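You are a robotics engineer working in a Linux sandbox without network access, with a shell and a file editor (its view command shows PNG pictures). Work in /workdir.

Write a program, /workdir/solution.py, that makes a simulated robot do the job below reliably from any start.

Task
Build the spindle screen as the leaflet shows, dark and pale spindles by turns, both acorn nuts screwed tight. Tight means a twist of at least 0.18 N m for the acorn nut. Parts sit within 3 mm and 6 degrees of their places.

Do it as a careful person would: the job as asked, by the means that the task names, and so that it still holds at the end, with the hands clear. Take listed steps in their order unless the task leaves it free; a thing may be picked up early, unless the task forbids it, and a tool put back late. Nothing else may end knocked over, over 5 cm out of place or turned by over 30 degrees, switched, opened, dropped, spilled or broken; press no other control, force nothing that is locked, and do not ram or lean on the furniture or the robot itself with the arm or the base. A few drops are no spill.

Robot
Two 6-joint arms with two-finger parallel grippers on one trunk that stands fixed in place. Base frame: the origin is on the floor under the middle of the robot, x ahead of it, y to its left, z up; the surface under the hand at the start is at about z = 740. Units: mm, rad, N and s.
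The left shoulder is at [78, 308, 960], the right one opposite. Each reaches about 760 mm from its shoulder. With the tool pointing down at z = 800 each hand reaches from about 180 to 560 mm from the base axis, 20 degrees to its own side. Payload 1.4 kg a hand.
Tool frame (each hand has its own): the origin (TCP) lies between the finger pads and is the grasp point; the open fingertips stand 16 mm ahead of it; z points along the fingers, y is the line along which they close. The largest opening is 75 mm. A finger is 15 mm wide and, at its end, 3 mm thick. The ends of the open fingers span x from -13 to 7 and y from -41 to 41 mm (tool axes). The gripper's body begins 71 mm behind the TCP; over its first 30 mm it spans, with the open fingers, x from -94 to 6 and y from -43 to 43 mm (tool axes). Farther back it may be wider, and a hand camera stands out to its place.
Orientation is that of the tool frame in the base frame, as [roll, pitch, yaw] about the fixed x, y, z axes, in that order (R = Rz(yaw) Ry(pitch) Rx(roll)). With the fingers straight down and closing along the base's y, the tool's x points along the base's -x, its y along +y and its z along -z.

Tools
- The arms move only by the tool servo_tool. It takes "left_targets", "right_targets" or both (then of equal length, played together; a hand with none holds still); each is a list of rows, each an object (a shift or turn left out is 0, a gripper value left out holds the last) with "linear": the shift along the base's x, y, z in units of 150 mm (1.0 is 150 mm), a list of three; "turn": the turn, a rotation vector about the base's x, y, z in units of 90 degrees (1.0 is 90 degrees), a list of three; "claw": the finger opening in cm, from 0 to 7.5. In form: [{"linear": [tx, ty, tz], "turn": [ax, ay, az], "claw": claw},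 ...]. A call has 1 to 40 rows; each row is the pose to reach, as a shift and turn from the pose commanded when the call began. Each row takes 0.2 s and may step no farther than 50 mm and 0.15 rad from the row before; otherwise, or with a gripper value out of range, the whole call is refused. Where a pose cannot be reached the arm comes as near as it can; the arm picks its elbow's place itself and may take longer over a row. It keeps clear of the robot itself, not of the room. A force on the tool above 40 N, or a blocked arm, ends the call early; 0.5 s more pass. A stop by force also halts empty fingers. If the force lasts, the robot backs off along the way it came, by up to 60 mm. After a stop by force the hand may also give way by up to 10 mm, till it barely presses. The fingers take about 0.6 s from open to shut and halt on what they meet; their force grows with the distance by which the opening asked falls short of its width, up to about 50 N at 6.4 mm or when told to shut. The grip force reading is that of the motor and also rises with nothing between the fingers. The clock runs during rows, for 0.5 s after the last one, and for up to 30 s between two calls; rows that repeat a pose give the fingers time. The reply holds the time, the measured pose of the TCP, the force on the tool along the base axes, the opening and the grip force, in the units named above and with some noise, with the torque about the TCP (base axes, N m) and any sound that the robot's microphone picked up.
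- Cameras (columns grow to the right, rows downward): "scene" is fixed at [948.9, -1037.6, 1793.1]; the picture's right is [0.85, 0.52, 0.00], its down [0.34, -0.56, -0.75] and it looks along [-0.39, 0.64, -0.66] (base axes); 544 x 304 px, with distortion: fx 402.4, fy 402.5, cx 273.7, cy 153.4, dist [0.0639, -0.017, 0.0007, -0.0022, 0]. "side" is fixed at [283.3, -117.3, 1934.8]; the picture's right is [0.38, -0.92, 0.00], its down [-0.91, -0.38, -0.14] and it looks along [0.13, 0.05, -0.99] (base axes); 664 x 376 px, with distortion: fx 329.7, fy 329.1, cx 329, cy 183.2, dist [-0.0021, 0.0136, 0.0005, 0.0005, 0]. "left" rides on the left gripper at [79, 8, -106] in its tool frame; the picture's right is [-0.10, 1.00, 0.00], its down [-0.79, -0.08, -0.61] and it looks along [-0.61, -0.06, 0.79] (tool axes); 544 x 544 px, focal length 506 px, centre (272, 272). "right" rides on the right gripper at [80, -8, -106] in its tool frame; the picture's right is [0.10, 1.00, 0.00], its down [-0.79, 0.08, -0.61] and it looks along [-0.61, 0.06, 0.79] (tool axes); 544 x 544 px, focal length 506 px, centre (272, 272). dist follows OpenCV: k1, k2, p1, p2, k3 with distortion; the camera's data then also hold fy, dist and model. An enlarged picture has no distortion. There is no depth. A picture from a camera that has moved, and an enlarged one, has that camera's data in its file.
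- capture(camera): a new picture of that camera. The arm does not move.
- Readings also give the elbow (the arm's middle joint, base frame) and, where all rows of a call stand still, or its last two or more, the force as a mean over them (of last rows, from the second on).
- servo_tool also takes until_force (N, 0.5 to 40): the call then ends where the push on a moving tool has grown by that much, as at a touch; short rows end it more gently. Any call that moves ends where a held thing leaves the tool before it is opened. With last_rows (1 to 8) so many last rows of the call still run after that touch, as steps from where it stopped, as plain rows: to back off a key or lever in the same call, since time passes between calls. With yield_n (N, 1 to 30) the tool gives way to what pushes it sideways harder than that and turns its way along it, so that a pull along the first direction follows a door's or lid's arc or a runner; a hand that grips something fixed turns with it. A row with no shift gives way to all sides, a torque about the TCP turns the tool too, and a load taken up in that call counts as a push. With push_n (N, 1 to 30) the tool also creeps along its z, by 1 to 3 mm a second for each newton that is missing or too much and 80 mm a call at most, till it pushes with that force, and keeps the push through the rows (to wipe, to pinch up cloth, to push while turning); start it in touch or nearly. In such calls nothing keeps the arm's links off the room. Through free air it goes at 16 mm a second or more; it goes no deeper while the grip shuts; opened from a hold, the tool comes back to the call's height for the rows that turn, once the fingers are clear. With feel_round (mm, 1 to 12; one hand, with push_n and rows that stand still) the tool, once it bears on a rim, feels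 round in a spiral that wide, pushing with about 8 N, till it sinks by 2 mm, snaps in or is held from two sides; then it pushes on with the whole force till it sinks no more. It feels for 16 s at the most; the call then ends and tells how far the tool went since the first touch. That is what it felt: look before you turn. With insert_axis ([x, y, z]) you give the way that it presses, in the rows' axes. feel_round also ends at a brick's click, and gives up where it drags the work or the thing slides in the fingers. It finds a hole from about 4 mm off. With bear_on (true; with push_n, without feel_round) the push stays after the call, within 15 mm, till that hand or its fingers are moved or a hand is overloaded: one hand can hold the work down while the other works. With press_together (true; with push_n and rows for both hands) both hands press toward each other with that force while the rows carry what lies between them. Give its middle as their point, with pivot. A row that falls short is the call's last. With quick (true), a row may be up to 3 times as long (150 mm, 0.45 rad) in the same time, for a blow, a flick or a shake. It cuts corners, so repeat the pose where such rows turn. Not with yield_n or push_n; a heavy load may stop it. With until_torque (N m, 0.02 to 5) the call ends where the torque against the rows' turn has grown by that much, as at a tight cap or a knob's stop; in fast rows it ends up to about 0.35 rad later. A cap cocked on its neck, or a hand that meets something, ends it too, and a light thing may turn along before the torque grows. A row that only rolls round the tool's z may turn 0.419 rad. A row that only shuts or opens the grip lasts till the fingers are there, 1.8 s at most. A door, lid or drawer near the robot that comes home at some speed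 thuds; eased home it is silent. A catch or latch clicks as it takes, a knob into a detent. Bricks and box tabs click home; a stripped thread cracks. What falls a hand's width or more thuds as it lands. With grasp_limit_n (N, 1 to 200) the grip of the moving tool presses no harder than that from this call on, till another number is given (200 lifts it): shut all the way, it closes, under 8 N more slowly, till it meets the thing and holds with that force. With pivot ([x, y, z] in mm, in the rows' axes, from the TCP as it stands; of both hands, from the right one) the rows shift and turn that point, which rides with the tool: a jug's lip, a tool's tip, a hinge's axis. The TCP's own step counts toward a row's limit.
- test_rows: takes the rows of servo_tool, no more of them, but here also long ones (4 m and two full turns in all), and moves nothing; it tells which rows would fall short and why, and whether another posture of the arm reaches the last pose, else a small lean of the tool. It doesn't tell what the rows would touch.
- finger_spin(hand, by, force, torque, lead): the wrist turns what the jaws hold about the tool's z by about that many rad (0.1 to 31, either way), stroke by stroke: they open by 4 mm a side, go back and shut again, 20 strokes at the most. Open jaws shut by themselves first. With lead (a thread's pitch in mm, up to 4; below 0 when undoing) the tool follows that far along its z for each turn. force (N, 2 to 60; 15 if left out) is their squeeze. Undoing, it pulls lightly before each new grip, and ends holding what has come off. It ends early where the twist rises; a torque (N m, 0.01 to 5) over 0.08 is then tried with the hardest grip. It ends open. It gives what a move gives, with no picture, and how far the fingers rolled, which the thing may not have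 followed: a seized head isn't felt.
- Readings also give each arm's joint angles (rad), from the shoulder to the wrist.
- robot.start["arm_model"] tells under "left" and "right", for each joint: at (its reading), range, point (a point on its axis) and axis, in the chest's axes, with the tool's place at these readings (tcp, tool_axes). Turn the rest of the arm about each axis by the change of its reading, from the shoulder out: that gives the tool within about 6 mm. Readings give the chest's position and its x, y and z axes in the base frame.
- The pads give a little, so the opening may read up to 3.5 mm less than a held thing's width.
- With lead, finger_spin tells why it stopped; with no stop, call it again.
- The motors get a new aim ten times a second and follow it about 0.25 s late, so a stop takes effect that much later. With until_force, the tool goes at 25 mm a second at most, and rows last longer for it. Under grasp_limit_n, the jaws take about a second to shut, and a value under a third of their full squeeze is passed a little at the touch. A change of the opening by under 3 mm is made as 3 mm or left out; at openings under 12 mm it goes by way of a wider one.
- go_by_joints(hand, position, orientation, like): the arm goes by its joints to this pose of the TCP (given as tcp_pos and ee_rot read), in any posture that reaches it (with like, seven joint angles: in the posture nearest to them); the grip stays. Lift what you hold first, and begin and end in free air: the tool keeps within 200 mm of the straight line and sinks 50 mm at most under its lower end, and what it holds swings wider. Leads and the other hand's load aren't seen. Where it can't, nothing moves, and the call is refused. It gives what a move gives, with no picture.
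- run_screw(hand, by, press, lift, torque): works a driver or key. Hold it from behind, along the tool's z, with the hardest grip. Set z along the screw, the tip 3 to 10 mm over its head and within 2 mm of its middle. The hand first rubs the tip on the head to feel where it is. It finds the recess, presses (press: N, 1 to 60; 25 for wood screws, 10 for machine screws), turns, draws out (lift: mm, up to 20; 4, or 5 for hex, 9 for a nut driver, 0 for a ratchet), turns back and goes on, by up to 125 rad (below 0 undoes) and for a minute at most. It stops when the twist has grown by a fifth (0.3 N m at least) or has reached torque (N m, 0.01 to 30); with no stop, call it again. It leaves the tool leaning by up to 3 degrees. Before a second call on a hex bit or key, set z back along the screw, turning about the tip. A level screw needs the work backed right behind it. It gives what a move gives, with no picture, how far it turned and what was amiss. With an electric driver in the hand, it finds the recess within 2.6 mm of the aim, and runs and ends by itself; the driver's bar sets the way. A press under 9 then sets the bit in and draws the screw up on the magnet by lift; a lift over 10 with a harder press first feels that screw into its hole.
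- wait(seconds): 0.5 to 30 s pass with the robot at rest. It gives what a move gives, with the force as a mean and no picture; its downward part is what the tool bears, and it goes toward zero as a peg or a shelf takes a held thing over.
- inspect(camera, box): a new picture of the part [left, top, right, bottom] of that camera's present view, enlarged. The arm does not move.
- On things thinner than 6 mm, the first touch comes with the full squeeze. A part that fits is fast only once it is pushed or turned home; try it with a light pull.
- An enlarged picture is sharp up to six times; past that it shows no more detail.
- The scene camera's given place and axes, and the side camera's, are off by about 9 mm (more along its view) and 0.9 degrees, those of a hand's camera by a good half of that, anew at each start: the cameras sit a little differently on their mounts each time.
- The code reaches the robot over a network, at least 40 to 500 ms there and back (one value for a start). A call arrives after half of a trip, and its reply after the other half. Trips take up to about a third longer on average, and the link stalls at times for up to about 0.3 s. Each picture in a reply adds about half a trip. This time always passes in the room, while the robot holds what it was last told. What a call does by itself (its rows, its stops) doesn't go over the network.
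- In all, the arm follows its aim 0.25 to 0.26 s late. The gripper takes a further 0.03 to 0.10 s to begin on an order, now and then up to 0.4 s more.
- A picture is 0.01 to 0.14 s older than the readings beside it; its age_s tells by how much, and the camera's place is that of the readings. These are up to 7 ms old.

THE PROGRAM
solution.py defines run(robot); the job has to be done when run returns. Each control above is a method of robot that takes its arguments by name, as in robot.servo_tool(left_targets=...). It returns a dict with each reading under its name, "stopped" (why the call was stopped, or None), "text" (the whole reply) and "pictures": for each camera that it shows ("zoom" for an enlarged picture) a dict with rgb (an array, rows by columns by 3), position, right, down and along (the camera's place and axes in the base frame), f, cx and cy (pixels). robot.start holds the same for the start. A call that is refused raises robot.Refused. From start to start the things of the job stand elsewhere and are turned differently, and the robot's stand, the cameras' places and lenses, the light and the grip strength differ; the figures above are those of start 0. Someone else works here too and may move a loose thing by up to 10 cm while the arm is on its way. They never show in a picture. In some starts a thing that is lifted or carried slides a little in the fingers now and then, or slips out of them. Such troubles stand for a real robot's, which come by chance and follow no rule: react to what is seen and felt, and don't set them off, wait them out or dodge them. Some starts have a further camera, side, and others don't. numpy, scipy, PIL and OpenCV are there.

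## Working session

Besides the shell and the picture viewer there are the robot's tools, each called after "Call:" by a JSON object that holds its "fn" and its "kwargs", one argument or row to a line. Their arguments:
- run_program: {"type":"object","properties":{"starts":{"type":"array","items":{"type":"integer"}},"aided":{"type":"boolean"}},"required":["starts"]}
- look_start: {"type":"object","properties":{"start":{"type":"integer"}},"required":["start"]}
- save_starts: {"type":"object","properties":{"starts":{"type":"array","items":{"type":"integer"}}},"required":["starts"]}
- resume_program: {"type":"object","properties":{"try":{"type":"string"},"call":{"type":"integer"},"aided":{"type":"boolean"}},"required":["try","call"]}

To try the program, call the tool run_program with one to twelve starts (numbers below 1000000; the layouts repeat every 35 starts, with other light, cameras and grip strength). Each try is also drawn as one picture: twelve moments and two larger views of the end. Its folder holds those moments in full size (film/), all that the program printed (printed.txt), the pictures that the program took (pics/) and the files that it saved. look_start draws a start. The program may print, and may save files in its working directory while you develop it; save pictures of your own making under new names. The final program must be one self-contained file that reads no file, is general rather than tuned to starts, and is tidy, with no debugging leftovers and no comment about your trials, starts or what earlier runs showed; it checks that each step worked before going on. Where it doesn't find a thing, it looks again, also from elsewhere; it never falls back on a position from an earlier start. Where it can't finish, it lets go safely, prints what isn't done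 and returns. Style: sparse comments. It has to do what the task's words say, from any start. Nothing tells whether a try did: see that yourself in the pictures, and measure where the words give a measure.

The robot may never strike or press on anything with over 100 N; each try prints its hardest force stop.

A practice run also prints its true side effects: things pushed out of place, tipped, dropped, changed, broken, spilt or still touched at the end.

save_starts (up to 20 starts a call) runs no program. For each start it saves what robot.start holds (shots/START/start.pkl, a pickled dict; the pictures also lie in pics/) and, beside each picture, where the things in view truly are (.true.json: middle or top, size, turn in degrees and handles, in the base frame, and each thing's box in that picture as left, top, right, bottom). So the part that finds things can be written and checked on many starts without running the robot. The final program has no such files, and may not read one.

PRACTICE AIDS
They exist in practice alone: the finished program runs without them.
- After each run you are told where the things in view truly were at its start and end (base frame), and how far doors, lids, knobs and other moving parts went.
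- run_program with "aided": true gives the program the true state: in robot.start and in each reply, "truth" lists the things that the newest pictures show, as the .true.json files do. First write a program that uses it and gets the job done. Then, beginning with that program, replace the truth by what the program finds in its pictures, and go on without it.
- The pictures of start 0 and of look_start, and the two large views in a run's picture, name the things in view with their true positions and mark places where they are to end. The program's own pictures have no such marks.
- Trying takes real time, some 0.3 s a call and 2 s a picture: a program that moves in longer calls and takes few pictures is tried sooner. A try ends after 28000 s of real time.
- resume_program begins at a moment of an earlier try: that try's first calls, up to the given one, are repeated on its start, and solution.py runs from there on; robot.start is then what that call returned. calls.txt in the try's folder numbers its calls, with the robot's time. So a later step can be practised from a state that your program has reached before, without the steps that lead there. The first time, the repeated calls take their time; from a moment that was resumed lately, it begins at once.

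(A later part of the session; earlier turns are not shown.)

Call:
{"fn": "run_program", "kwargs": {
  "starts": [1131,1126,1124,1137,1132,1133,1134,1138,1140,1141,1142,1143]
}}

```text
start 1131: the program ran to its end; ended at 1792 s after 996 calls; force stops 0; side effects: none; picture: runs/026_start1131/film.png
truly, at the start (base frame, mm): screen plinth middle [509.0, -23.0, 843.0], turned -92.0 degrees; bobbin spindle middle [488.0, -289.0, 789.0], turned -102.0 degrees; ball spindle middle [387.0, 366.0, 789.0], turned -106.0 degrees; bobbin spindle middle [477.0, -338.0, 789.0], turned -102.0 degrees; ball spindle middle [402.0, 413.0, 789.0], turned -106.0 degrees; ball spindle middle [373.0, 318.0, 789.0], turned -106.0 degrees; bobbin spindle middle [466.0, -387.0, 789.0], turned -102.0 degrees; ball spindle middle [359.0, 270.0, 789.0], turned -106.0 degrees; bobbin spindle middle [456.0, -436.0, 789.0], turned -102.0 degrees; ball spindle middle [447.0, 374.0, 789.0], turned -106.0 degrees; ball spindle middle [433.0, 326.0, 789.0], turned -106.0 degrees; bobbin spindle middle [526.0, -374.0, 789.0], turned -102.0 degrees; ball spindle middle [419.0, 278.0, 789.0], turned -106.0 degrees; bobbin spindle middle [515.0, -423.0, 789.0], turned -102.0 degrees; pierced rail middle [279.0, -60.0, 751.0], turned -78.0 degrees; inlaid rail middle [180.0, -16.0, 751.0], turned 93.0 degrees
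truly, at the end (base frame, mm): screen plinth middle [417.0, -15.0, 843.0], turned -90.0 degrees; bobbin spindle middle [417.0, -15.0, 803.0], turned -29.0 degrees; ball spindle middle [418.0, -57.0, 803.0], turned -165.0 degrees; bobbin spindle middle [417.0, 26.0, 883.0], turned -45.0 degrees; ball spindle middle [417.0, 27.0, 803.0], turned -167.0 degrees; ball spindle middle [418.0, -141.0, 803.0], turned -163.0 degrees; bobbin spindle middle [418.0, -99.0, 803.0], turned -90.0 degrees; ball spindle middle [418.0, -99.0, 883.0], turned -179.0 degrees; bobbin spindle middle [417.0, -57.0, 883.0], turned -59.0 degrees; ball spindle middle [417.0, 69.0, 883.0], turned -121.0 degrees; ball spindle middle [417.0, -15.0, 883.0], turned -179.0 degrees; bobbin spindle middle [418.0, -141.0, 883.0], turned -45.0 degrees; ball spindle middle [416.0, 111.0, 803.0], turned -133.0 degrees; bobbin spindle middle [416.0, 69.0, 803.0], turned -15.0 degrees; pierced rail middle [417.0, -15.0, 843.0], turned -90.0 degrees; inlaid rail middle [417.0, -15.0, 923.0], turned 90.0 degrees
DONE

start 1126: the program ran to its end; ended at 1512 s after 816 calls; force stops 0; side effects: none; picture: runs/026_start1126/film.png
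truly, at the start (base frame, mm): screen plinth middle [425.0, 3.0, 843.0], turned 85.0 degrees; bobbin spindle middle [439.0, -278.0, 789.0], turned -102.0 degrees; ball spindle middle [326.0, 369.0, 789.0], turned -65.0 degrees; bobbin spindle middle [429.0, -327.0, 789.0], turned -102.0 degrees; ball spindle middle [305.0, 414.0, 789.0], turned -65.0 degrees; ball spindle middle [347.0, 324.0, 789.0], turned -65.0 degrees; bobbin spindle middle [418.0, -376.0, 789.0], turned -102.0 degrees; ball spindle middle [368.0, 279.0, 789.0], turned -65.0 degrees; bobbin spindle middle [408.0, -424.0, 789.0], turned -102.0 degrees; ball spindle middle [365.0, 415.0, 789.0], turned -65.0 degrees; ball spindle middle [386.0, 370.0, 789.0], turned -65.0 degrees; bobbin spindle middle [477.0, -363.0, 789.0], turned -102.0 degrees; ball spindle middle [408.0, 325.0, 789.0], turned -65.0 degrees; bobbin spindle middle [467.0, -412.0, 789.0], turned -102.0 degrees; pierced rail middle [300.0, -116.0, 751.0], turned -88.0 degrees; inlaid rail middle [223.0, 93.0, 751.0], turned -87.0 degrees
truly, at the end (base frame, mm): screen plinth middle [419.0, 5.0, 843.0], turned 84.0 degrees; bobbin spindle middle [419.0, 5.0, 803.0], turned -36.0 degrees; ball spindle middle [419.0, 6.0, 883.0], turned -81.0 degrees; bobbin spindle middle [414.0, -37.0, 883.0], turned -66.0 degrees; ball spindle middle [427.0, 89.0, 883.0], turned -111.0 degrees; ball spindle middle [414.0, -37.0, 803.0], turned -126.0 degrees; bobbin spindle middle [410.0, -78.0, 803.0], turned -96.0 degrees; ball spindle middle [405.0, -120.0, 803.0], turned -156.0 degrees; bobbin spindle middle [423.0, 47.0, 883.0], turned -37.0 degrees; ball spindle middle [432.0, 130.0, 803.0], turned -126.0 degrees; ball spindle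 middle [423.0, 47.0, 803.0], turned -111.0 degrees; bobbin spindle middle [427.0, 88.0, 803.0], turned -22.0 degrees; ball spindle middle [410.0, -78.0, 883.0], turned -157.0 degrees; bobbin spindle middle [405.0, -120.0, 883.0], turned -50.0 degrees; pierced rail middle [418.0, 5.0, 843.0], turned -96.0 degrees; inlaid rail middle [418.0, 5.0, 923.0], turned -96.0 degrees
DONE

start 1124: the program ran to its end; ended at 1770 s after 921 calls; force stops 0; side effects: none; picture: runs/026_start1124/film.png
truly, at the start (base frame, mm): screen plinth middle [444.0, 98.0, 843.0], turned -91.0 degrees; bobbin spindle middle [294.0, -179.0, 789.0], turned -64.0 degrees; ball spindle middle [470.0, 443.0, 789.0], turned -85.0 degrees; bobbin spindle middle [315.0, -224.0, 789.0], turned -64.0 degrees; ball spindle middle [465.0, 492.0, 789.0], turned -85.0 degrees; ball spindle middle [474.0, 393.0, 789.0], turned -85.0 degrees; bobbin spindle middle [337.0, -269.0, 789.0], turned -64.0 degrees; ball spindle middle [479.0, 343.0, 789.0], turned -85.0 degrees; bobbin spindle middle [359.0, -314.0, 789.0], turned -64.0 degrees; ball spindle middle [522.0, 472.0, 789.0], turned -85.0 degrees; ball spindle middle [527.0, 423.0, 789.0], turned -85.0 degrees; bobbin spindle middle [376.0, -223.0, 789.0], turned -64.0 degrees; ball spindle middle [531.0, 373.0, 789.0], turned -85.0 degrees; bobbin spindle middle [397.0, -268.0, 789.0], turned -64.0 degrees; pierced rail middle [355.0, 165.0, 751.0], turned -90.0 degrees; inlaid rail middle [294.0, 149.0, 751.0], turned -90.0 degrees
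truly, at the end (base frame, mm): screen plinth middle [334.0, 121.0, 843.0], turned -82.0 degrees; bobbin spindle middle [346.0, 37.0, 803.0], turned -67.0 degrees; ball spindle middle [328.0, 162.0, 803.0], turned -126.0 degrees; bobbin spindle middle [352.0, -5.0, 883.0], turned -52.0 degrees; ball spindle middle [315.0, 245.0, 803.0], turned -141.0 degrees; ball spindle middle [321.0, 204.0, 883.0], turned -157.0 degrees; bobbin spindle middle [316.0, 245.0, 883.0], turned 25.0 degrees; ball spindle middle [352.0, -4.0, 803.0], turned -143.0 degrees; bobbin spindle middle [322.0, 204.0, 803.0], turned 8.0 degrees; ball spindle middle [340.0, 79.0, 803.0], turned -142.0 degrees; ball spindle middle [333.0, 120.0, 883.0], turned -171.0 degrees; bobbin spindle middle [340.0, 78.0, 883.0], turned -22.0 degrees; ball spindle middle [346.0, 37.0, 883.0], turned -157.0 degrees; bobbin spindle middle [328.0, 161.0, 883.0], turned -22.0 degrees; pierced rail middle [334.0, 120.0, 843.0], turned -82.0 degrees; inlaid rail middle [333.0, 120.0, 923.0], turned -82.0 degrees
DONE

start 1137: the program ran to its end; ended at 1264 s after 660 calls; force stops 0; side effects: none; picture: runs/026_start1137/film.png
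truly, at the start (base frame, mm): screen plinth middle [447.0, 110.0, 843.0], turned 96.0 degrees; bobbin spindle middle [369.0, -226.0, 789.0], turned -61.0 degrees; ball spindle middle [432.0, 520.0, 789.0], turned -113.0 degrees; bobbin spindle middle [393.0, -270.0, 789.0], turned -61.0 degrees; ball spindle middle [451.0, 566.0, 789.0], turned -113.0 degrees; ball spindle middle [413.0, 474.0, 789.0], turned -113.0 degrees; bobbin spindle middle [417.0, -314.0, 789.0], turned -61.0 degrees; ball spindle middle [393.0, 428.0, 789.0], turned -113.0 degrees; bobbin spindle middle [442.0, -357.0, 789.0], turned -61.0 degrees; ball spindle middle [492.0, 522.0, 789.0], turned -113.0 degrees; ball spindle middle [473.0, 476.0, 789.0], turned -113.0 degrees; bobbin spindle middle [453.0, -265.0, 789.0], turned -61.0 degrees; ball spindle middle [454.0, 430.0, 789.0], turned -113.0 degrees; bobbin spindle middle [478.0, -309.0, 789.0], turned -61.0 degrees; pierced rail middle [282.0, 33.0, 751.0], turned -86.0 degrees; inlaid rail middle [213.0, 88.0, 751.0], turned 90.0 degrees
truly, at the end (base frame, mm): screen plinth middle [382.0, 71.0, 843.0], turned 95.0 degrees; bobbin spindle middle [389.0, -13.0, 803.0], turned -70.0 degrees; ball spindle middle [376.0, 154.0, 883.0], turned -131.0 degrees; bobbin spindle middle [380.0, 113.0, 883.0], turned -11.0 degrees; ball spindle middle [382.0, 70.0, 883.0], turned 142.0 degrees; ball spindle middle [379.0, 113.0, 803.0], turned -161.0 degrees; bobbin spindle middle [392.0, -55.0, 883.0], turned -8.0 degrees; ball spindle middle [392.0, -55.0, 803.0], turned 169.0 degrees; bobbin spindle middle [373.0, 196.0, 883.0], turned -10.0 degrees; ball spindle middle [390.0, -13.0, 883.0], turned 155.0 degrees; ball spindle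 middle [386.0, 29.0, 803.0], turned -175.0 degrees; bobbin spindle middle [386.0, 30.0, 883.0], turned -10.0 degrees; ball spindle middle [372.0, 197.0, 803.0], turned -147.0 degrees; bobbin spindle middle [376.0, 155.0, 803.0], turned 5.0 degrees; pierced rail middle [383.0, 71.0, 843.0], turned -85.0 degrees; inlaid rail middle [233.0, 84.0, 756.0], turned 88.0 degrees
GAVE UP the inlaid rail the fingers missed the inlaid rail

start 1132: the program ran to its end; ended at 1735 s after 814 calls; force stops 0; side effects: none; picture: runs/026_start1132/film.png
truly, at the start (base frame, mm): screen plinth middle [470.0, -32.0, 843.0], turned -86.0 degrees; bobbin spindle middle [440.0, -338.0, 789.0], turned -90.0 degrees; ball spindle middle [349.0, 348.0, 789.0], turned -67.0 degrees; bobbin spindle middle [440.0, -388.0, 789.0], turned -90.0 degrees; ball spindle middle [329.0, 394.0, 789.0], turned -67.0 degrees; ball spindle middle [369.0, 302.0, 789.0], turned -67.0 degrees; bobbin spindle middle [441.0, -438.0, 789.0], turned -90.0 degrees; ball spindle middle [388.0, 256.0, 789.0], turned -67.0 degrees; bobbin spindle middle [441.0, -488.0, 789.0], turned -90.0 degrees; ball spindle middle [390.0, 393.0, 789.0], turned -67.0 degrees; ball spindle middle [409.0, 347.0, 789.0], turned -67.0 degrees; bobbin spindle middle [495.0, -413.0, 789.0], turned -90.0 degrees; ball spindle middle [429.0, 301.0, 789.0], turned -67.0 degrees; bobbin spindle middle [496.0, -463.0, 789.0], turned -90.0 degrees; pierced rail middle [346.0, -68.0, 751.0], turned -90.0 degrees; inlaid rail middle [288.0, -70.0, 751.0], turned -88.0 degrees
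truly, at the end (base frame, mm): screen plinth middle [466.0, -31.0, 843.0], turned -87.0 degrees; bobbin spindle middle [467.0, -73.0, 883.0], turned -57.0 degrees; ball spindle middle [468.0, -73.0, 803.0], turned -118.0 degrees; bobbin spindle middle [466.0, -31.0, 803.0], turned -72.0 degrees; ball spindle middle [461.0, 53.0, 883.0], turned -162.0 degrees; ball spindle middle [473.0, -157.0, 803.0], turned -133.0 degrees; bobbin spindle middle [461.0, 53.0, 803.0], turned -13.0 degrees; ball spindle middle [463.0, 11.0, 803.0], turned -103.0 degrees; bobbin spindle middle [472.0, -157.0, 883.0], turned -10.0 degrees; ball spindle middle [466.0, -32.0, 883.0], turned -162.0 degrees; ball spindle middle [459.0, 95.0, 803.0], turned -103.0 degrees; bobbin spindle middle [470.0, -115.0, 803.0], turned -73.0 degrees; ball spindle middle [470.0, -115.0, 883.0], turned -57.0 degrees; bobbin spindle middle [458.0, 94.0, 883.0], turned -28.0 degrees; pierced rail middle [465.0, -31.0, 843.0], turned 93.0 degrees; inlaid rail middle [465.0, -31.0, 923.0], turned -87.0 degrees
DONE

start 1133: the program ran to its end; ended at 1994 s after 1083 calls; force stops 0; side effects: none; picture: runs/026_start1133/film.png
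truly, at the start (base frame, mm): screen plinth middle [539.0, -57.0, 843.0], turned -96.0 degrees; bobbin spindle middle [486.0, -357.0, 789.0], turned -84.0 degrees; ball spindle middle [541.0, 364.0, 789.0], turned -99.0 degrees; bobbin spindle middle [492.0, -407.0, 789.0], turned -84.0 degrees; ball spindle middle [549.0, 414.0, 789.0], turned -99.0 degrees; ball spindle middle [533.0, 315.0, 789.0], turned -99.0 degrees; bobbin spindle middle [497.0, -456.0, 789.0], turned -84.0 degrees; ball spindle middle [526.0, 265.0, 789.0], turned -99.0 degrees; bobbin spindle middle [502.0, -506.0, 789.0], turned -84.0 degrees; ball spindle middle [599.0, 380.0, 789.0], turned -99.0 degrees; ball spindle middle [591.0, 331.0, 789.0], turned -99.0 degrees; bobbin spindle middle [549.0, -426.0, 789.0], turned -84.0 degrees; ball spindle middle [584.0, 282.0, 789.0], turned -99.0 degrees; bobbin spindle middle [554.0, -475.0, 789.0], turned -84.0 degrees; pierced rail middle [407.0, -12.0, 751.0], turned -89.0 degrees; inlaid rail middle [282.0, -44.0, 751.0], turned -85.0 degrees
truly, at the end (base frame, mm): screen plinth middle [422.0, -47.0, 843.0], turned -91.0 degrees; bobbin spindle middle [423.0, -48.0, 803.0], turned -2.0 degrees; ball spindle middle [420.0, -173.0, 803.0], turned -165.0 degrees; bobbin spindle middle [425.0, 37.0, 803.0], turned -2.0 degrees; ball spindle middle [423.0, -48.0, 883.0], turned 179.0 degrees; ball spindle middle [421.0, -131.0, 883.0], turned -105.0 degrees; bobbin spindle middle [425.0, 78.0, 883.0], turned 14.0 degrees; ball spindle middle [425.0, 79.0, 803.0], turned -47.0 degrees; bobbin spindle middle [420.0, -174.0, 883.0], turned -16.0 degrees; ball spindle middle [423.0, -5.0, 803.0], turned -149.0 degrees; ball spindle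 middle [422.0, -90.0, 803.0], turned -151.0 degrees; bobbin spindle middle [422.0, -90.0, 883.0], turned -47.0 degrees; ball spindle middle [424.0, 37.0, 883.0], turned -91.0 degrees; bobbin spindle middle [424.0, -6.0, 883.0], turned -16.0 degrees; pierced rail middle [422.0, -47.0, 843.0], turned -91.0 degrees; inlaid rail middle [423.0, -48.0, 923.0], turned -91.0 degrees
DONE

start 1134: the program ran to its end; ended at 1793 s after 849 calls; force stops 0; side effects: none; picture: runs/026_start1134/film.png
truly, at the start (base frame, mm): screen plinth middle [508.0, -48.0, 843.0], turned -97.0 degrees; bobbin spindle middle [465.0, -335.0, 789.0], turned -51.0 degrees; ball spindle middle [507.0, 320.0, 789.0], turned -122.0 degrees; bobbin spindle middle [497.0, -374.0, 789.0], turned -51.0 degrees; ball spindle middle [533.0, 363.0, 789.0], turned -122.0 degrees; ball spindle middle [480.0, 278.0, 789.0], turned -122.0 degrees; bobbin spindle middle [529.0, -413.0, 789.0], turned -51.0 degrees; ball spindle middle [454.0, 236.0, 789.0], turned -122.0 degrees; bobbin spindle middle [560.0, -452.0, 789.0], turned -51.0 degrees; ball spindle middle [567.0, 313.0, 789.0], turned -122.0 degrees; ball spindle middle [540.0, 270.0, 789.0], turned -122.0 degrees; bobbin spindle middle [555.0, -359.0, 789.0], turned -51.0 degrees; ball spindle middle [514.0, 228.0, 789.0], turned -122.0 degrees; bobbin spindle middle [587.0, -397.0, 789.0], turned -51.0 degrees; pierced rail middle [386.0, 15.0, 751.0], turned -90.0 degrees; inlaid rail middle [293.0, -93.0, 751.0], turned -76.0 degrees
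truly, at the end (base frame, mm): screen plinth middle [396.0, -45.0, 843.0], turned -86.0 degrees; bobbin spindle middle [401.0, -128.0, 803.0], turned 19.0 degrees; ball spindle middle [399.0, -87.0, 803.0], turned -178.0 degrees; bobbin spindle middle [398.0, -86.0, 883.0], turned -9.0 degrees; ball spindle middle [393.0, -3.0, 803.0], turned -175.0 degrees; ball spindle middle [387.0, 80.0, 803.0], turned -160.0 degrees; bobbin spindle middle [405.0, -170.0, 883.0], turned 19.0 degrees; ball spindle middle [405.0, -171.0, 803.0], turned -160.0 degrees; bobbin spindle middle [396.0, -45.0, 803.0], turned 48.0 degrees; ball spindle middle [390.0, 39.0, 883.0], turned 169.0 degrees; ball spindle middle [396.0, -45.0, 883.0], turned -177.0 degrees; bobbin spindle middle [387.0, 80.0, 883.0], turned 4.0 degrees; ball spindle middle [402.0, -129.0, 883.0], turned -101.0 degrees; bobbin spindle middle [393.0, -3.0, 883.0], turned -10.0 degrees; pierced rail middle [396.0, -45.0, 843.0], turned -86.0 degrees; inlaid rail middle [396.0, -45.0, 923.0], turned -86.0 degrees
DONE

start 1138: the program ran to its end; ended at 1621 s after 838 calls; force stops 0; side effects: none; picture: runs/026_start1138/film.png
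truly, at the start (base frame, mm): screen plinth middle [587.0, -20.0, 843.0], turned -84.0 degrees; bobbin spindle middle [505.0, -304.0, 789.0], turned -68.0 degrees; ball spindle middle [544.0, 373.0, 789.0], turned -118.0 degrees; bobbin spindle middle [523.0, -351.0, 789.0], turned -68.0 degrees; ball spindle middle [568.0, 417.0, 789.0], turned -118.0 degrees; ball spindle middle [520.0, 329.0, 789.0], turned -118.0 degrees; bobbin spindle middle [542.0, -397.0, 789.0], turned -68.0 degrees; ball spindle middle [496.0, 285.0, 789.0], turned -118.0 degrees; bobbin spindle middle [560.0, -444.0, 789.0], turned -68.0 degrees; ball spindle middle [604.0, 369.0, 789.0], turned -118.0 degrees; ball spindle middle [581.0, 325.0, 789.0], turned -118.0 degrees; bobbin spindle middle [584.0, -353.0, 789.0], turned -68.0 degrees; ball spindle middle [557.0, 281.0, 789.0], turned -118.0 degrees; bobbin spindle middle [602.0, -400.0, 789.0], turned -68.0 degrees; pierced rail middle [428.0, -22.0, 751.0], turned 98.0 degrees; inlaid rail middle [321.0, -1.0, 751.0], turned 98.0 degrees
truly, at the end (base frame, mm): screen plinth middle [427.0, -29.0, 843.0], turned -81.0 degrees; bobbin spindle middle [421.0, 12.0, 883.0], turned -20.0 degrees; ball spindle middle [441.0, -112.0, 883.0], turned -127.0 degrees; bobbin spindle middle [448.0, -154.0, 883.0], turned 11.0 degrees; ball spindle middle [428.0, -30.0, 883.0], turned 159.0 degrees; ball spindle middle [407.0, 95.0, 803.0], turned 145.0 degrees; bobbin spindle middle [407.0, 95.0, 883.0], turned -4.0 degrees; ball spindle middle [448.0, -153.0, 803.0], turned -171.0 degrees; bobbin spindle middle [434.0, -70.0, 883.0], turned -21.0 degrees; ball spindle middle [414.0, 54.0, 883.0], turned 175.0 degrees; ball spindle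 middle [421.0, 13.0, 803.0], turned -156.0 degrees; bobbin spindle middle [428.0, -29.0, 803.0], turned -52.0 degrees; ball spindle middle [435.0, -71.0, 803.0], turned -173.0 degrees; bobbin spindle middle [414.0, 54.0, 803.0], turned -47.0 degrees; pierced rail middle [427.0, -29.0, 843.0], turned -81.0 degrees; inlaid rail middle [427.0, -29.0, 923.0], turned 99.0 degrees
DONE

start 1140: the program ran to its end; ended at 1583 s after 863 calls; force stops 0; side effects: none; picture: runs/026_start1140/film.png
truly, at the start (base frame, mm): screen plinth middle [550.0, -55.0, 843.0], turned -94.0 degrees; bobbin spindle middle [497.0, -341.0, 789.0], turned -108.0 degrees; ball spindle middle [412.0, 292.0, 789.0], turned -76.0 degrees; bobbin spindle middle [481.0, -389.0, 789.0], turned -108.0 degrees; ball spindle middle [400.0, 340.0, 789.0], turned -76.0 degrees; ball spindle middle [424.0, 243.0, 789.0], turned -76.0 degrees; bobbin spindle middle [465.0, -436.0, 789.0], turned -108.0 degrees; ball spindle middle [437.0, 195.0, 789.0], turned -76.0 degrees; bobbin spindle middle [449.0, -484.0, 789.0], turned -108.0 degrees; ball spindle middle [459.0, 330.0, 789.0], turned -76.0 degrees; ball spindle middle [472.0, 281.0, 789.0], turned -76.0 degrees; bobbin spindle middle [525.0, -430.0, 789.0], turned -108.0 degrees; ball spindle middle [484.0, 233.0, 789.0], turned -76.0 degrees; bobbin spindle middle [509.0, -477.0, 789.0], turned -108.0 degrees; pierced rail middle [409.0, -104.0, 751.0], turned -88.0 degrees; inlaid rail middle [313.0, 23.0, 751.0], turned -93.0 degrees
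truly, at the end (base frame, mm): screen plinth middle [376.0, -76.0, 843.0], turned -91.0 degrees; bobbin spindle middle [376.0, -76.0, 803.0], turned -107.0 degrees; ball spindle middle [373.0, -203.0, 803.0], turned -137.0 degrees; bobbin spindle middle [376.0, -118.0, 883.0], turned -60.0 degrees; ball spindle middle [376.0, -77.0, 883.0], turned -166.0 degrees; ball spindle middle [374.0, -160.0, 883.0], turned -122.0 degrees; bobbin spindle middle [375.0, -160.0, 803.0], turned -90.0 degrees; ball spindle middle [378.0, 50.0, 803.0], turned -105.0 degrees; bobbin spindle middle [377.0, -35.0, 883.0], turned -47.0 degrees; ball spindle middle [377.0, -34.0, 803.0], turned -123.0 degrees; ball spindle middle [375.0, -119.0, 803.0], turned -135.0 degrees; bobbin spindle middle [378.0, 8.0, 803.0], turned -16.0 degrees; ball spindle middle [378.0, 7.0, 883.0], turned -136.0 degrees; bobbin spindle middle [374.0, -203.0, 883.0], turned -46.0 degrees; pierced rail middle [376.0, -76.0, 843.0], turned -91.0 degrees; inlaid rail middle [376.0, -77.0, 923.0], turned -91.0 degrees
DONE

start 1141: the program ran to its end; ended at 1785 s after 924 calls; force stops 0; side effects: none; picture: runs/026_start1141/film.png
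truly, at the start (base frame, mm): screen plinth middle [546.0, -16.0, 843.0], turned -97.0 degrees; bobbin spindle middle [552.0, -289.0, 789.0], turned -106.0 degrees; ball spindle middle [380.0, 386.0, 789.0], turned -69.0 degrees; bobbin spindle middle [538.0, -337.0, 789.0], turned -106.0 degrees; ball spindle middle [362.0, 433.0, 789.0], turned -69.0 degrees; ball spindle middle [397.0, 339.0, 789.0], turned -69.0 degrees; bobbin spindle middle [524.0, -385.0, 789.0], turned -106.0 degrees; ball spindle middle [415.0, 293.0, 789.0], turned -69.0 degrees; bobbin spindle middle [510.0, -433.0, 789.0], turned -106.0 degrees; ball spindle middle [422.0, 429.0, 789.0], turned -69.0 degrees; ball spindle middle [440.0, 382.0, 789.0], turned -69.0 degrees; bobbin spindle middle [584.0, -376.0, 789.0], turned -106.0 degrees; ball spindle middle [457.0, 335.0, 789.0], turned -69.0 degrees; bobbin spindle middle [570.0, -424.0, 789.0], turned -106.0 degrees; pierced rail middle [421.0, 18.0, 751.0], turned -85.0 degrees; inlaid rail middle [289.0, 54.0, 751.0], turned -88.0 degrees
truly, at the end (base frame, mm): screen plinth middle [425.0, -16.0, 843.0], turned -90.0 degrees; bobbin spindle middle [424.0, 27.0, 883.0], turned -59.0 degrees; ball spindle middle [425.0, -16.0, 883.0], turned -150.0 degrees; bobbin spindle middle [425.0, 68.0, 803.0], turned -30.0 degrees; ball spindle middle [425.0, 27.0, 803.0], turned -120.0 degrees; ball spindle middle [425.0, -142.0, 803.0], turned -136.0 degrees; bobbin spindle middle [425.0, -141.0, 883.0], turned -41.0 degrees; ball spindle middle [425.0, 68.0, 883.0], turned -150.0 degrees; bobbin spindle middle [425.0, -100.0, 803.0], turned 11.0 degrees; ball spindle middle [425.0, -57.0, 803.0], turned -135.0 degrees; ball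 spindle middle [424.0, -100.0, 883.0], turned -75.0 degrees; bobbin spindle middle [424.0, -58.0, 883.0], turned -73.0 degrees; ball spindle middle [425.0, 110.0, 803.0], turned -107.0 degrees; bobbin spindle middle [425.0, 111.0, 883.0], turned -44.0 degrees; pierced rail middle [425.0, -16.0, 843.0], turned -90.0 degrees; inlaid rail middle [320.0, -5.0, 751.0], turned -97.0 degrees
GAVE UP the inlaid rail the left arm can't get clear

start 1142: the program ran to its end; ended at 1823 s after 855 calls; force stops 0; side effects: none; picture: runs/026_start1142/film.png
truly, at the start (base frame, mm): screen plinth middle [588.0, -119.0, 843.0], turned -105.0 degrees; bobbin spindle middle [471.0, -399.0, 789.0], turned -99.0 degrees; ball spindle middle [565.0, 266.0, 789.0], turned -77.0 degrees; bobbin spindle middle [463.0, -448.0, 789.0], turned -99.0 degrees; ball spindle middle [554.0, 315.0, 789.0], turned -77.0 degrees; ball spindle middle [576.0, 217.0, 789.0], turned -77.0 degrees; bobbin spindle middle [455.0, -497.0, 789.0], turned -99.0 degrees; ball spindle middle [587.0, 168.0, 789.0], turned -77.0 degrees; bobbin spindle middle [448.0, -547.0, 789.0], turned -99.0 degrees; ball spindle middle [613.0, 302.0, 789.0], turned -77.0 degrees; ball spindle middle [624.0, 254.0, 789.0], turned -77.0 degrees; bobbin spindle middle [514.0, -481.0, 789.0], turned -99.0 degrees; ball spindle middle [635.0, 205.0, 789.0], turned -77.0 degrees; bobbin spindle middle [506.0, -531.0, 789.0], turned -99.0 degrees; pierced rail middle [438.0, -80.0, 751.0], turned -91.0 degrees; inlaid rail middle [376.0, -99.0, 751.0], turned 91.0 degrees
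truly, at the end (base frame, mm): screen plinth middle [417.0, -42.0, 843.0], turned -90.0 degrees; bobbin spindle middle [416.0, -168.0, 883.0], turned -45.0 degrees; ball spindle middle [416.0, -168.0, 803.0], turned -139.0 degrees; bobbin spindle middle [417.0, 42.0, 803.0], turned -1.0 degrees; ball spindle middle [417.0, 84.0, 803.0], turned -47.0 degrees; ball spindle middle [417.0, -126.0, 883.0], turned -75.0 degrees; bobbin spindle middle [417.0, -42.0, 803.0], turned -73.0 degrees; ball spindle middle [417.0, -43.0, 883.0], turned -135.0 degrees; bobbin spindle middle [417.0, -85.0, 883.0], turned -31.0 degrees; ball spindle middle [417.0, -84.0, 803.0], turned -119.0 degrees; ball spindle middle [417.0, 0.0, 803.0], turned -120.0 degrees; bobbin spindle middle [417.0, -126.0, 803.0], turned -73.0 degrees; ball spindle middle [417.0, 42.0, 883.0], turned -75.0 degrees; bobbin spindle middle [417.0, 84.0, 883.0], turned 1.0 degrees; pierced rail middle [417.0, -42.0, 843.0], turned -90.0 degrees; inlaid rail middle [416.0, -42.0, 923.0], turned 90.0 degrees
DONE

start 1143: the program ran to its end; ended at 2185 s after 1130 calls; force stops 0; side effects: sc acorn1 on the floor; picture: runs/026_start1143/film.png
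truly, at the start (base frame, mm): screen plinth middle [587.0, 57.0, 843.0], turned -76.0 degrees; bobbin spindle middle [398.0, -227.0, 789.0], turned -83.0 degrees; ball spindle middle [517.0, 450.0, 789.0], turned -70.0 degrees; bobbin spindle middle [404.0, -277.0, 789.0], turned -83.0 degrees; ball spindle middle [500.0, 497.0, 789.0], turned -70.0 degrees; ball spindle middle [534.0, 403.0, 789.0], turned -70.0 degrees; bobbin spindle middle [410.0, -326.0, 789.0], turned -83.0 degrees; ball spindle middle [551.0, 356.0, 789.0], turned -70.0 degrees; bobbin spindle middle [416.0, -376.0, 789.0], turned -83.0 degrees; ball spindle middle [560.0, 492.0, 789.0], turned -70.0 degrees; ball spindle middle [577.0, 445.0, 789.0], turned -70.0 degrees; bobbin spindle middle [462.0, -295.0, 789.0], turned -83.0 degrees; ball spindle middle [594.0, 398.0, 789.0], turned -70.0 degrees; bobbin spindle middle [467.0, -345.0, 789.0], turned -83.0 degrees; pierced rail middle [425.0, 106.0, 751.0], turned -89.0 degrees; inlaid rail middle [351.0, 75.0, 751.0], turned 91.0 degrees
truly, at the end (base frame, mm): screen plinth middle [440.0, 50.0, 843.0], turned -90.0 degrees; bobbin spindle middle [440.0, 135.0, 803.0], turned -31.0 degrees; ball spindle middle [440.0, 177.0, 803.0], turned -60.0 degrees; bobbin spindle middle [439.0, -75.0, 883.0], turned -45.0 degrees; ball spindle middle [440.0, 93.0, 803.0], turned -120.0 degrees; ball spindle middle [440.0, 135.0, 883.0], turned -77.0 degrees; bobbin spindle middle [440.0, 177.0, 883.0], turned -33.0 degrees; ball spindle middle [439.0, -76.0, 803.0], turned -138.0 degrees; bobbin spindle middle [440.0, 8.0, 883.0], turned -31.0 degrees; ball spindle middle [439.0, 9.0, 803.0], turned -135.0 degrees; ball spindle middle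 [440.0, -34.0, 883.0], turned -166.0 degrees; bobbin spindle middle [440.0, 93.0, 883.0], turned -45.0 degrees; ball spindle middle [440.0, 51.0, 883.0], turned -135.0 degrees; bobbin spindle middle [440.0, 51.0, 803.0], turned 0.0 degrees; pierced rail middle [440.0, 50.0, 843.0], turned -90.0 degrees; inlaid rail middle [439.0, 51.0, 923.0], turned 90.0 degrees
GAVE UP the second nut the nut can't be found
```

```bash
cd /workdir; for s in 1137 1141 1143; do echo "#### $s"; grep -nE 'TROUBLE|MISS|FOUND|SOUND|GAVE|CRASH|MOVE|STOW|DRAW|SHAKE|CHECK |TIGHT|NO WAY|STOPPED|ROW|=====' runs/026_start$s/log.txt | cut -c1-220 | grep -v '===== [0-9] \|===== 1[0-7] '; done
```

```text
#### 1137
16:[28 94s] MOVE [452.  112.3] 96.40 [400.  75.] 95.00 2
182:[213 409s] MISSED
228:[256 473s] ROW 0
452:[501 883s] ===== 18 checking the upper row
454:[504 888s] ROW 0
456:[504 888s] ===== 19 the inlaid rail
464:[517 906s] TROUBLE Trouble('the fingers missed the inlaid rail') 
473:[532 942s] TROUBLE Trouble('the fingers missed the inlaid rail') 
482:[550 981s] TROUBLE Trouble('the fingers missed the inlaid rail') 
484:[557 1004s] MISSING inlaid rail [231.3  88.5 740. ]
488:[561 1012s] FOUND inlaid rail [233.6  94.5 740. ]
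489:[561 1012s] MISSING nut [196.4 456.  740. ]
491:[563 1018s] FOUND nut [196.  455.4 740. ]
492:[563 1018s] MISSING nut [197.2 455.  740. ]
509:[600 1111s] FOUND nut [ 190.1 -166.1  740. ]
517:[611 1136s] TROUBLE Trouble('the fingers missed the inlaid rail') 
526:[625 1168s] TROUBLE Trouble('the fingers missed the inlaid rail') 
535:[639 1201s] TROUBLE Trouble('the fingers missed the inlaid rail') 
544:[657 1248s] TROUBLE Trouble('the fingers missed the inlaid rail') 
545:[657 1248s] GAVE UP the inlaid rail the fingers missed the inlaid rail
#### 1141
16:[28 95s] MOVE [541.4 -12.5] 83.68 [430. -15.] 90.00 2
26:[41 122s] STOW pierced rail [336. 100.] 90.00 18.00
176:[223 480s]    SHAKE 1.97 4.23 [ 2.8 -2.9 11. ]
177:[224 485s]    SHAKE 2.49 4.02 [ 0.1 -1.9  9.6]
178:[225 489s]    SHAKE 3.80 0.89 [ 2.2 -0.3  1.2]
237:[289 609s] ROW 0
253:[289 609s] TROUBLE Trouble('there is no place for the pierced rail') 
267:[291 620s] TROUBLE Trouble('there is no place for the pierced rail') 
281:[291 620s] TROUBLE Trouble('there is no place for the pierced rail') 
282:[291 620s] MISSING pierced rail [336.2  93.8 740. ]
286:[297 640s] FOUND pierced rail [339.2  98.1 740. ]
287:[297 640s] MISSING inlaid rail [286.8  56.9 740. ]
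289:[299 643s] FOUND inlaid rail [286.7  56.8 740. ]
290:[299 643s] MISSING nut [266.8 302.2 740. ]
292:[301 647s] FOUND nut [266.5 302.5 740. ]
293:[301 647s] MISSING nut [ 371.9 -327.5  740. ]
295:[303 653s] FOUND nut [ 371.8 -327.2  740. ]
353:[362 758s] TROUBLE Trouble('the pierced rail has moved in the fingers') 
354:[362 758s] STOW pierced rail [ 304. -380.] 90.00 40.18
384:[411 866s] MISSED
413:[438 907s]    SHAKE 2.75 87.37 [-3.4 -1.8 -3.5]
416:[441 914s]    SHAKE 0.77 69.62 [ 1.5 -1.5  7.4]
624:[665 1308s] ===== 18 checking the upper row
626:[668 1314s] ROW 0
628:[668 1314s] ===== 19 the inlaid rail
651:[699 1372s] MISSED
664:[710 1388s] MISSED
679:[723 1405s] MISSED
694:[736 1421s] MISSED
708:[748 1435s] MISSED
710:[749 1437s] TROUBLE Trouble('the inlaid rail does not go in') 
725:[767 1472s] MISSED
739:[779 1488s] MISSED
752:[790 1502s] MISSED
766:[802 1518s] MISSED
778:[812 1529s] MISSED
780:[813 1531s] TROUBLE Trouble('the inlaid rail does not go in') 
781:[813 1531s] STOW inlaid rail [320.   0.] 90.00 36.00
811:[860 1636s] MISSED
824:[871 1653s] MISSED
839:[884 1670s] MISSED
852:[895 1684s] MISSED
865:[906 1697s] MISSED
867:[907 1699s] TROUBLE Trouble('the inlaid rail does not go in') 
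868:[909 1707s] MISSING nut [268.2 293.9 740. ]
872:[913 1715s] FOUND nut [267.9 302.1 740. ]
873:[913 1715s] MISSING nut [ 373.6 -327.6  740. ]
875:[916 1728s] FOUND nut [ 373.9 -327.1  740. ]
876:[916 1728s] TROUBLE Trouble("the left arm can't get clear") 
877:[916 1728s] STOW inlaid rail [320.   0.] 90.00 39.00
878:[916 1728s] TROUBLE Trouble("the left arm can't get clear") 
879:[916 1728s] TROUBLE Trouble("the left arm can't get clear") 
880:[916 1728s] STOW inlaid rail [320.   0.] 90.00 39.00
881:[916 1728s] TROUBLE Trouble("the left arm can't get clear") 
882:[916 1728s] GAVE UP the inlaid rail the left arm can't get clear
883:[916 1728s] STOW inlaid rail [320.   0.] 90.00 39.00
885:[919 1756s] SOUND ["right joints allow a turn about the tool's z of: [3.316, -0.873]", 'heard: thud']
#### 1143
16:[27 83s] MOVE [584.8  54. ] 104.21 [450.  45.] 90.00 2
26:[42 109s] STOW pierced rail [288.  40.] 90.00 30.00
230:[287 520s] ROW 0
467:[542 898s] ===== 18 checking the upper row
469:[545 904s] ROW 0
471:[545 904s] ===== 19 the inlaid rail
520:[602 995s] ===== 20 the first nut
586:[709 1215s] ===== 21 the second nut
597:[723 1233s] TROUBLE Trouble('the nut slipped out of the fingers') 
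598:[726 1245s] MISSING nut [337.6 376.  769.4]
602:[731 1251s] FOUND nut [340.5 376.8 740. ]
613:[749 1273s] SOUND ["left joints allow a turn about the tool's z of: [2.443, -1.745]", 'heard: thud']
614:[749 1273s] TROUBLE Trouble('the nut slipped out of the fingers') 
615:[750 1277s] MISSING nut [342.7 378.7 821.4]
650:[826 1462s] TROUBLE Trouble("the nut can't be found") 
651:[828 1467s] MISSING nut [342.7 378.7 821.4]
686:[901 1638s] TROUBLE Trouble("the nut can't be found") 
687:[903 1644s] MISSING nut [342.7 378.7 821.4]
722:[976 1822s] TROUBLE Trouble("the nut can't be found") 
723:[978 1827s] MISSING nut [342.7 378.7 821.4]
758:[1051 2001s] TROUBLE Trouble("the nut can't be found") 
759:[1053 2006s] MISSING nut [342.7 378.7 821.4]
794:[1128 2179s] TROUBLE Trouble("the nut can't be found") 
795:[1128 2179s] GAVE UP the second nut the nut can't be found
```

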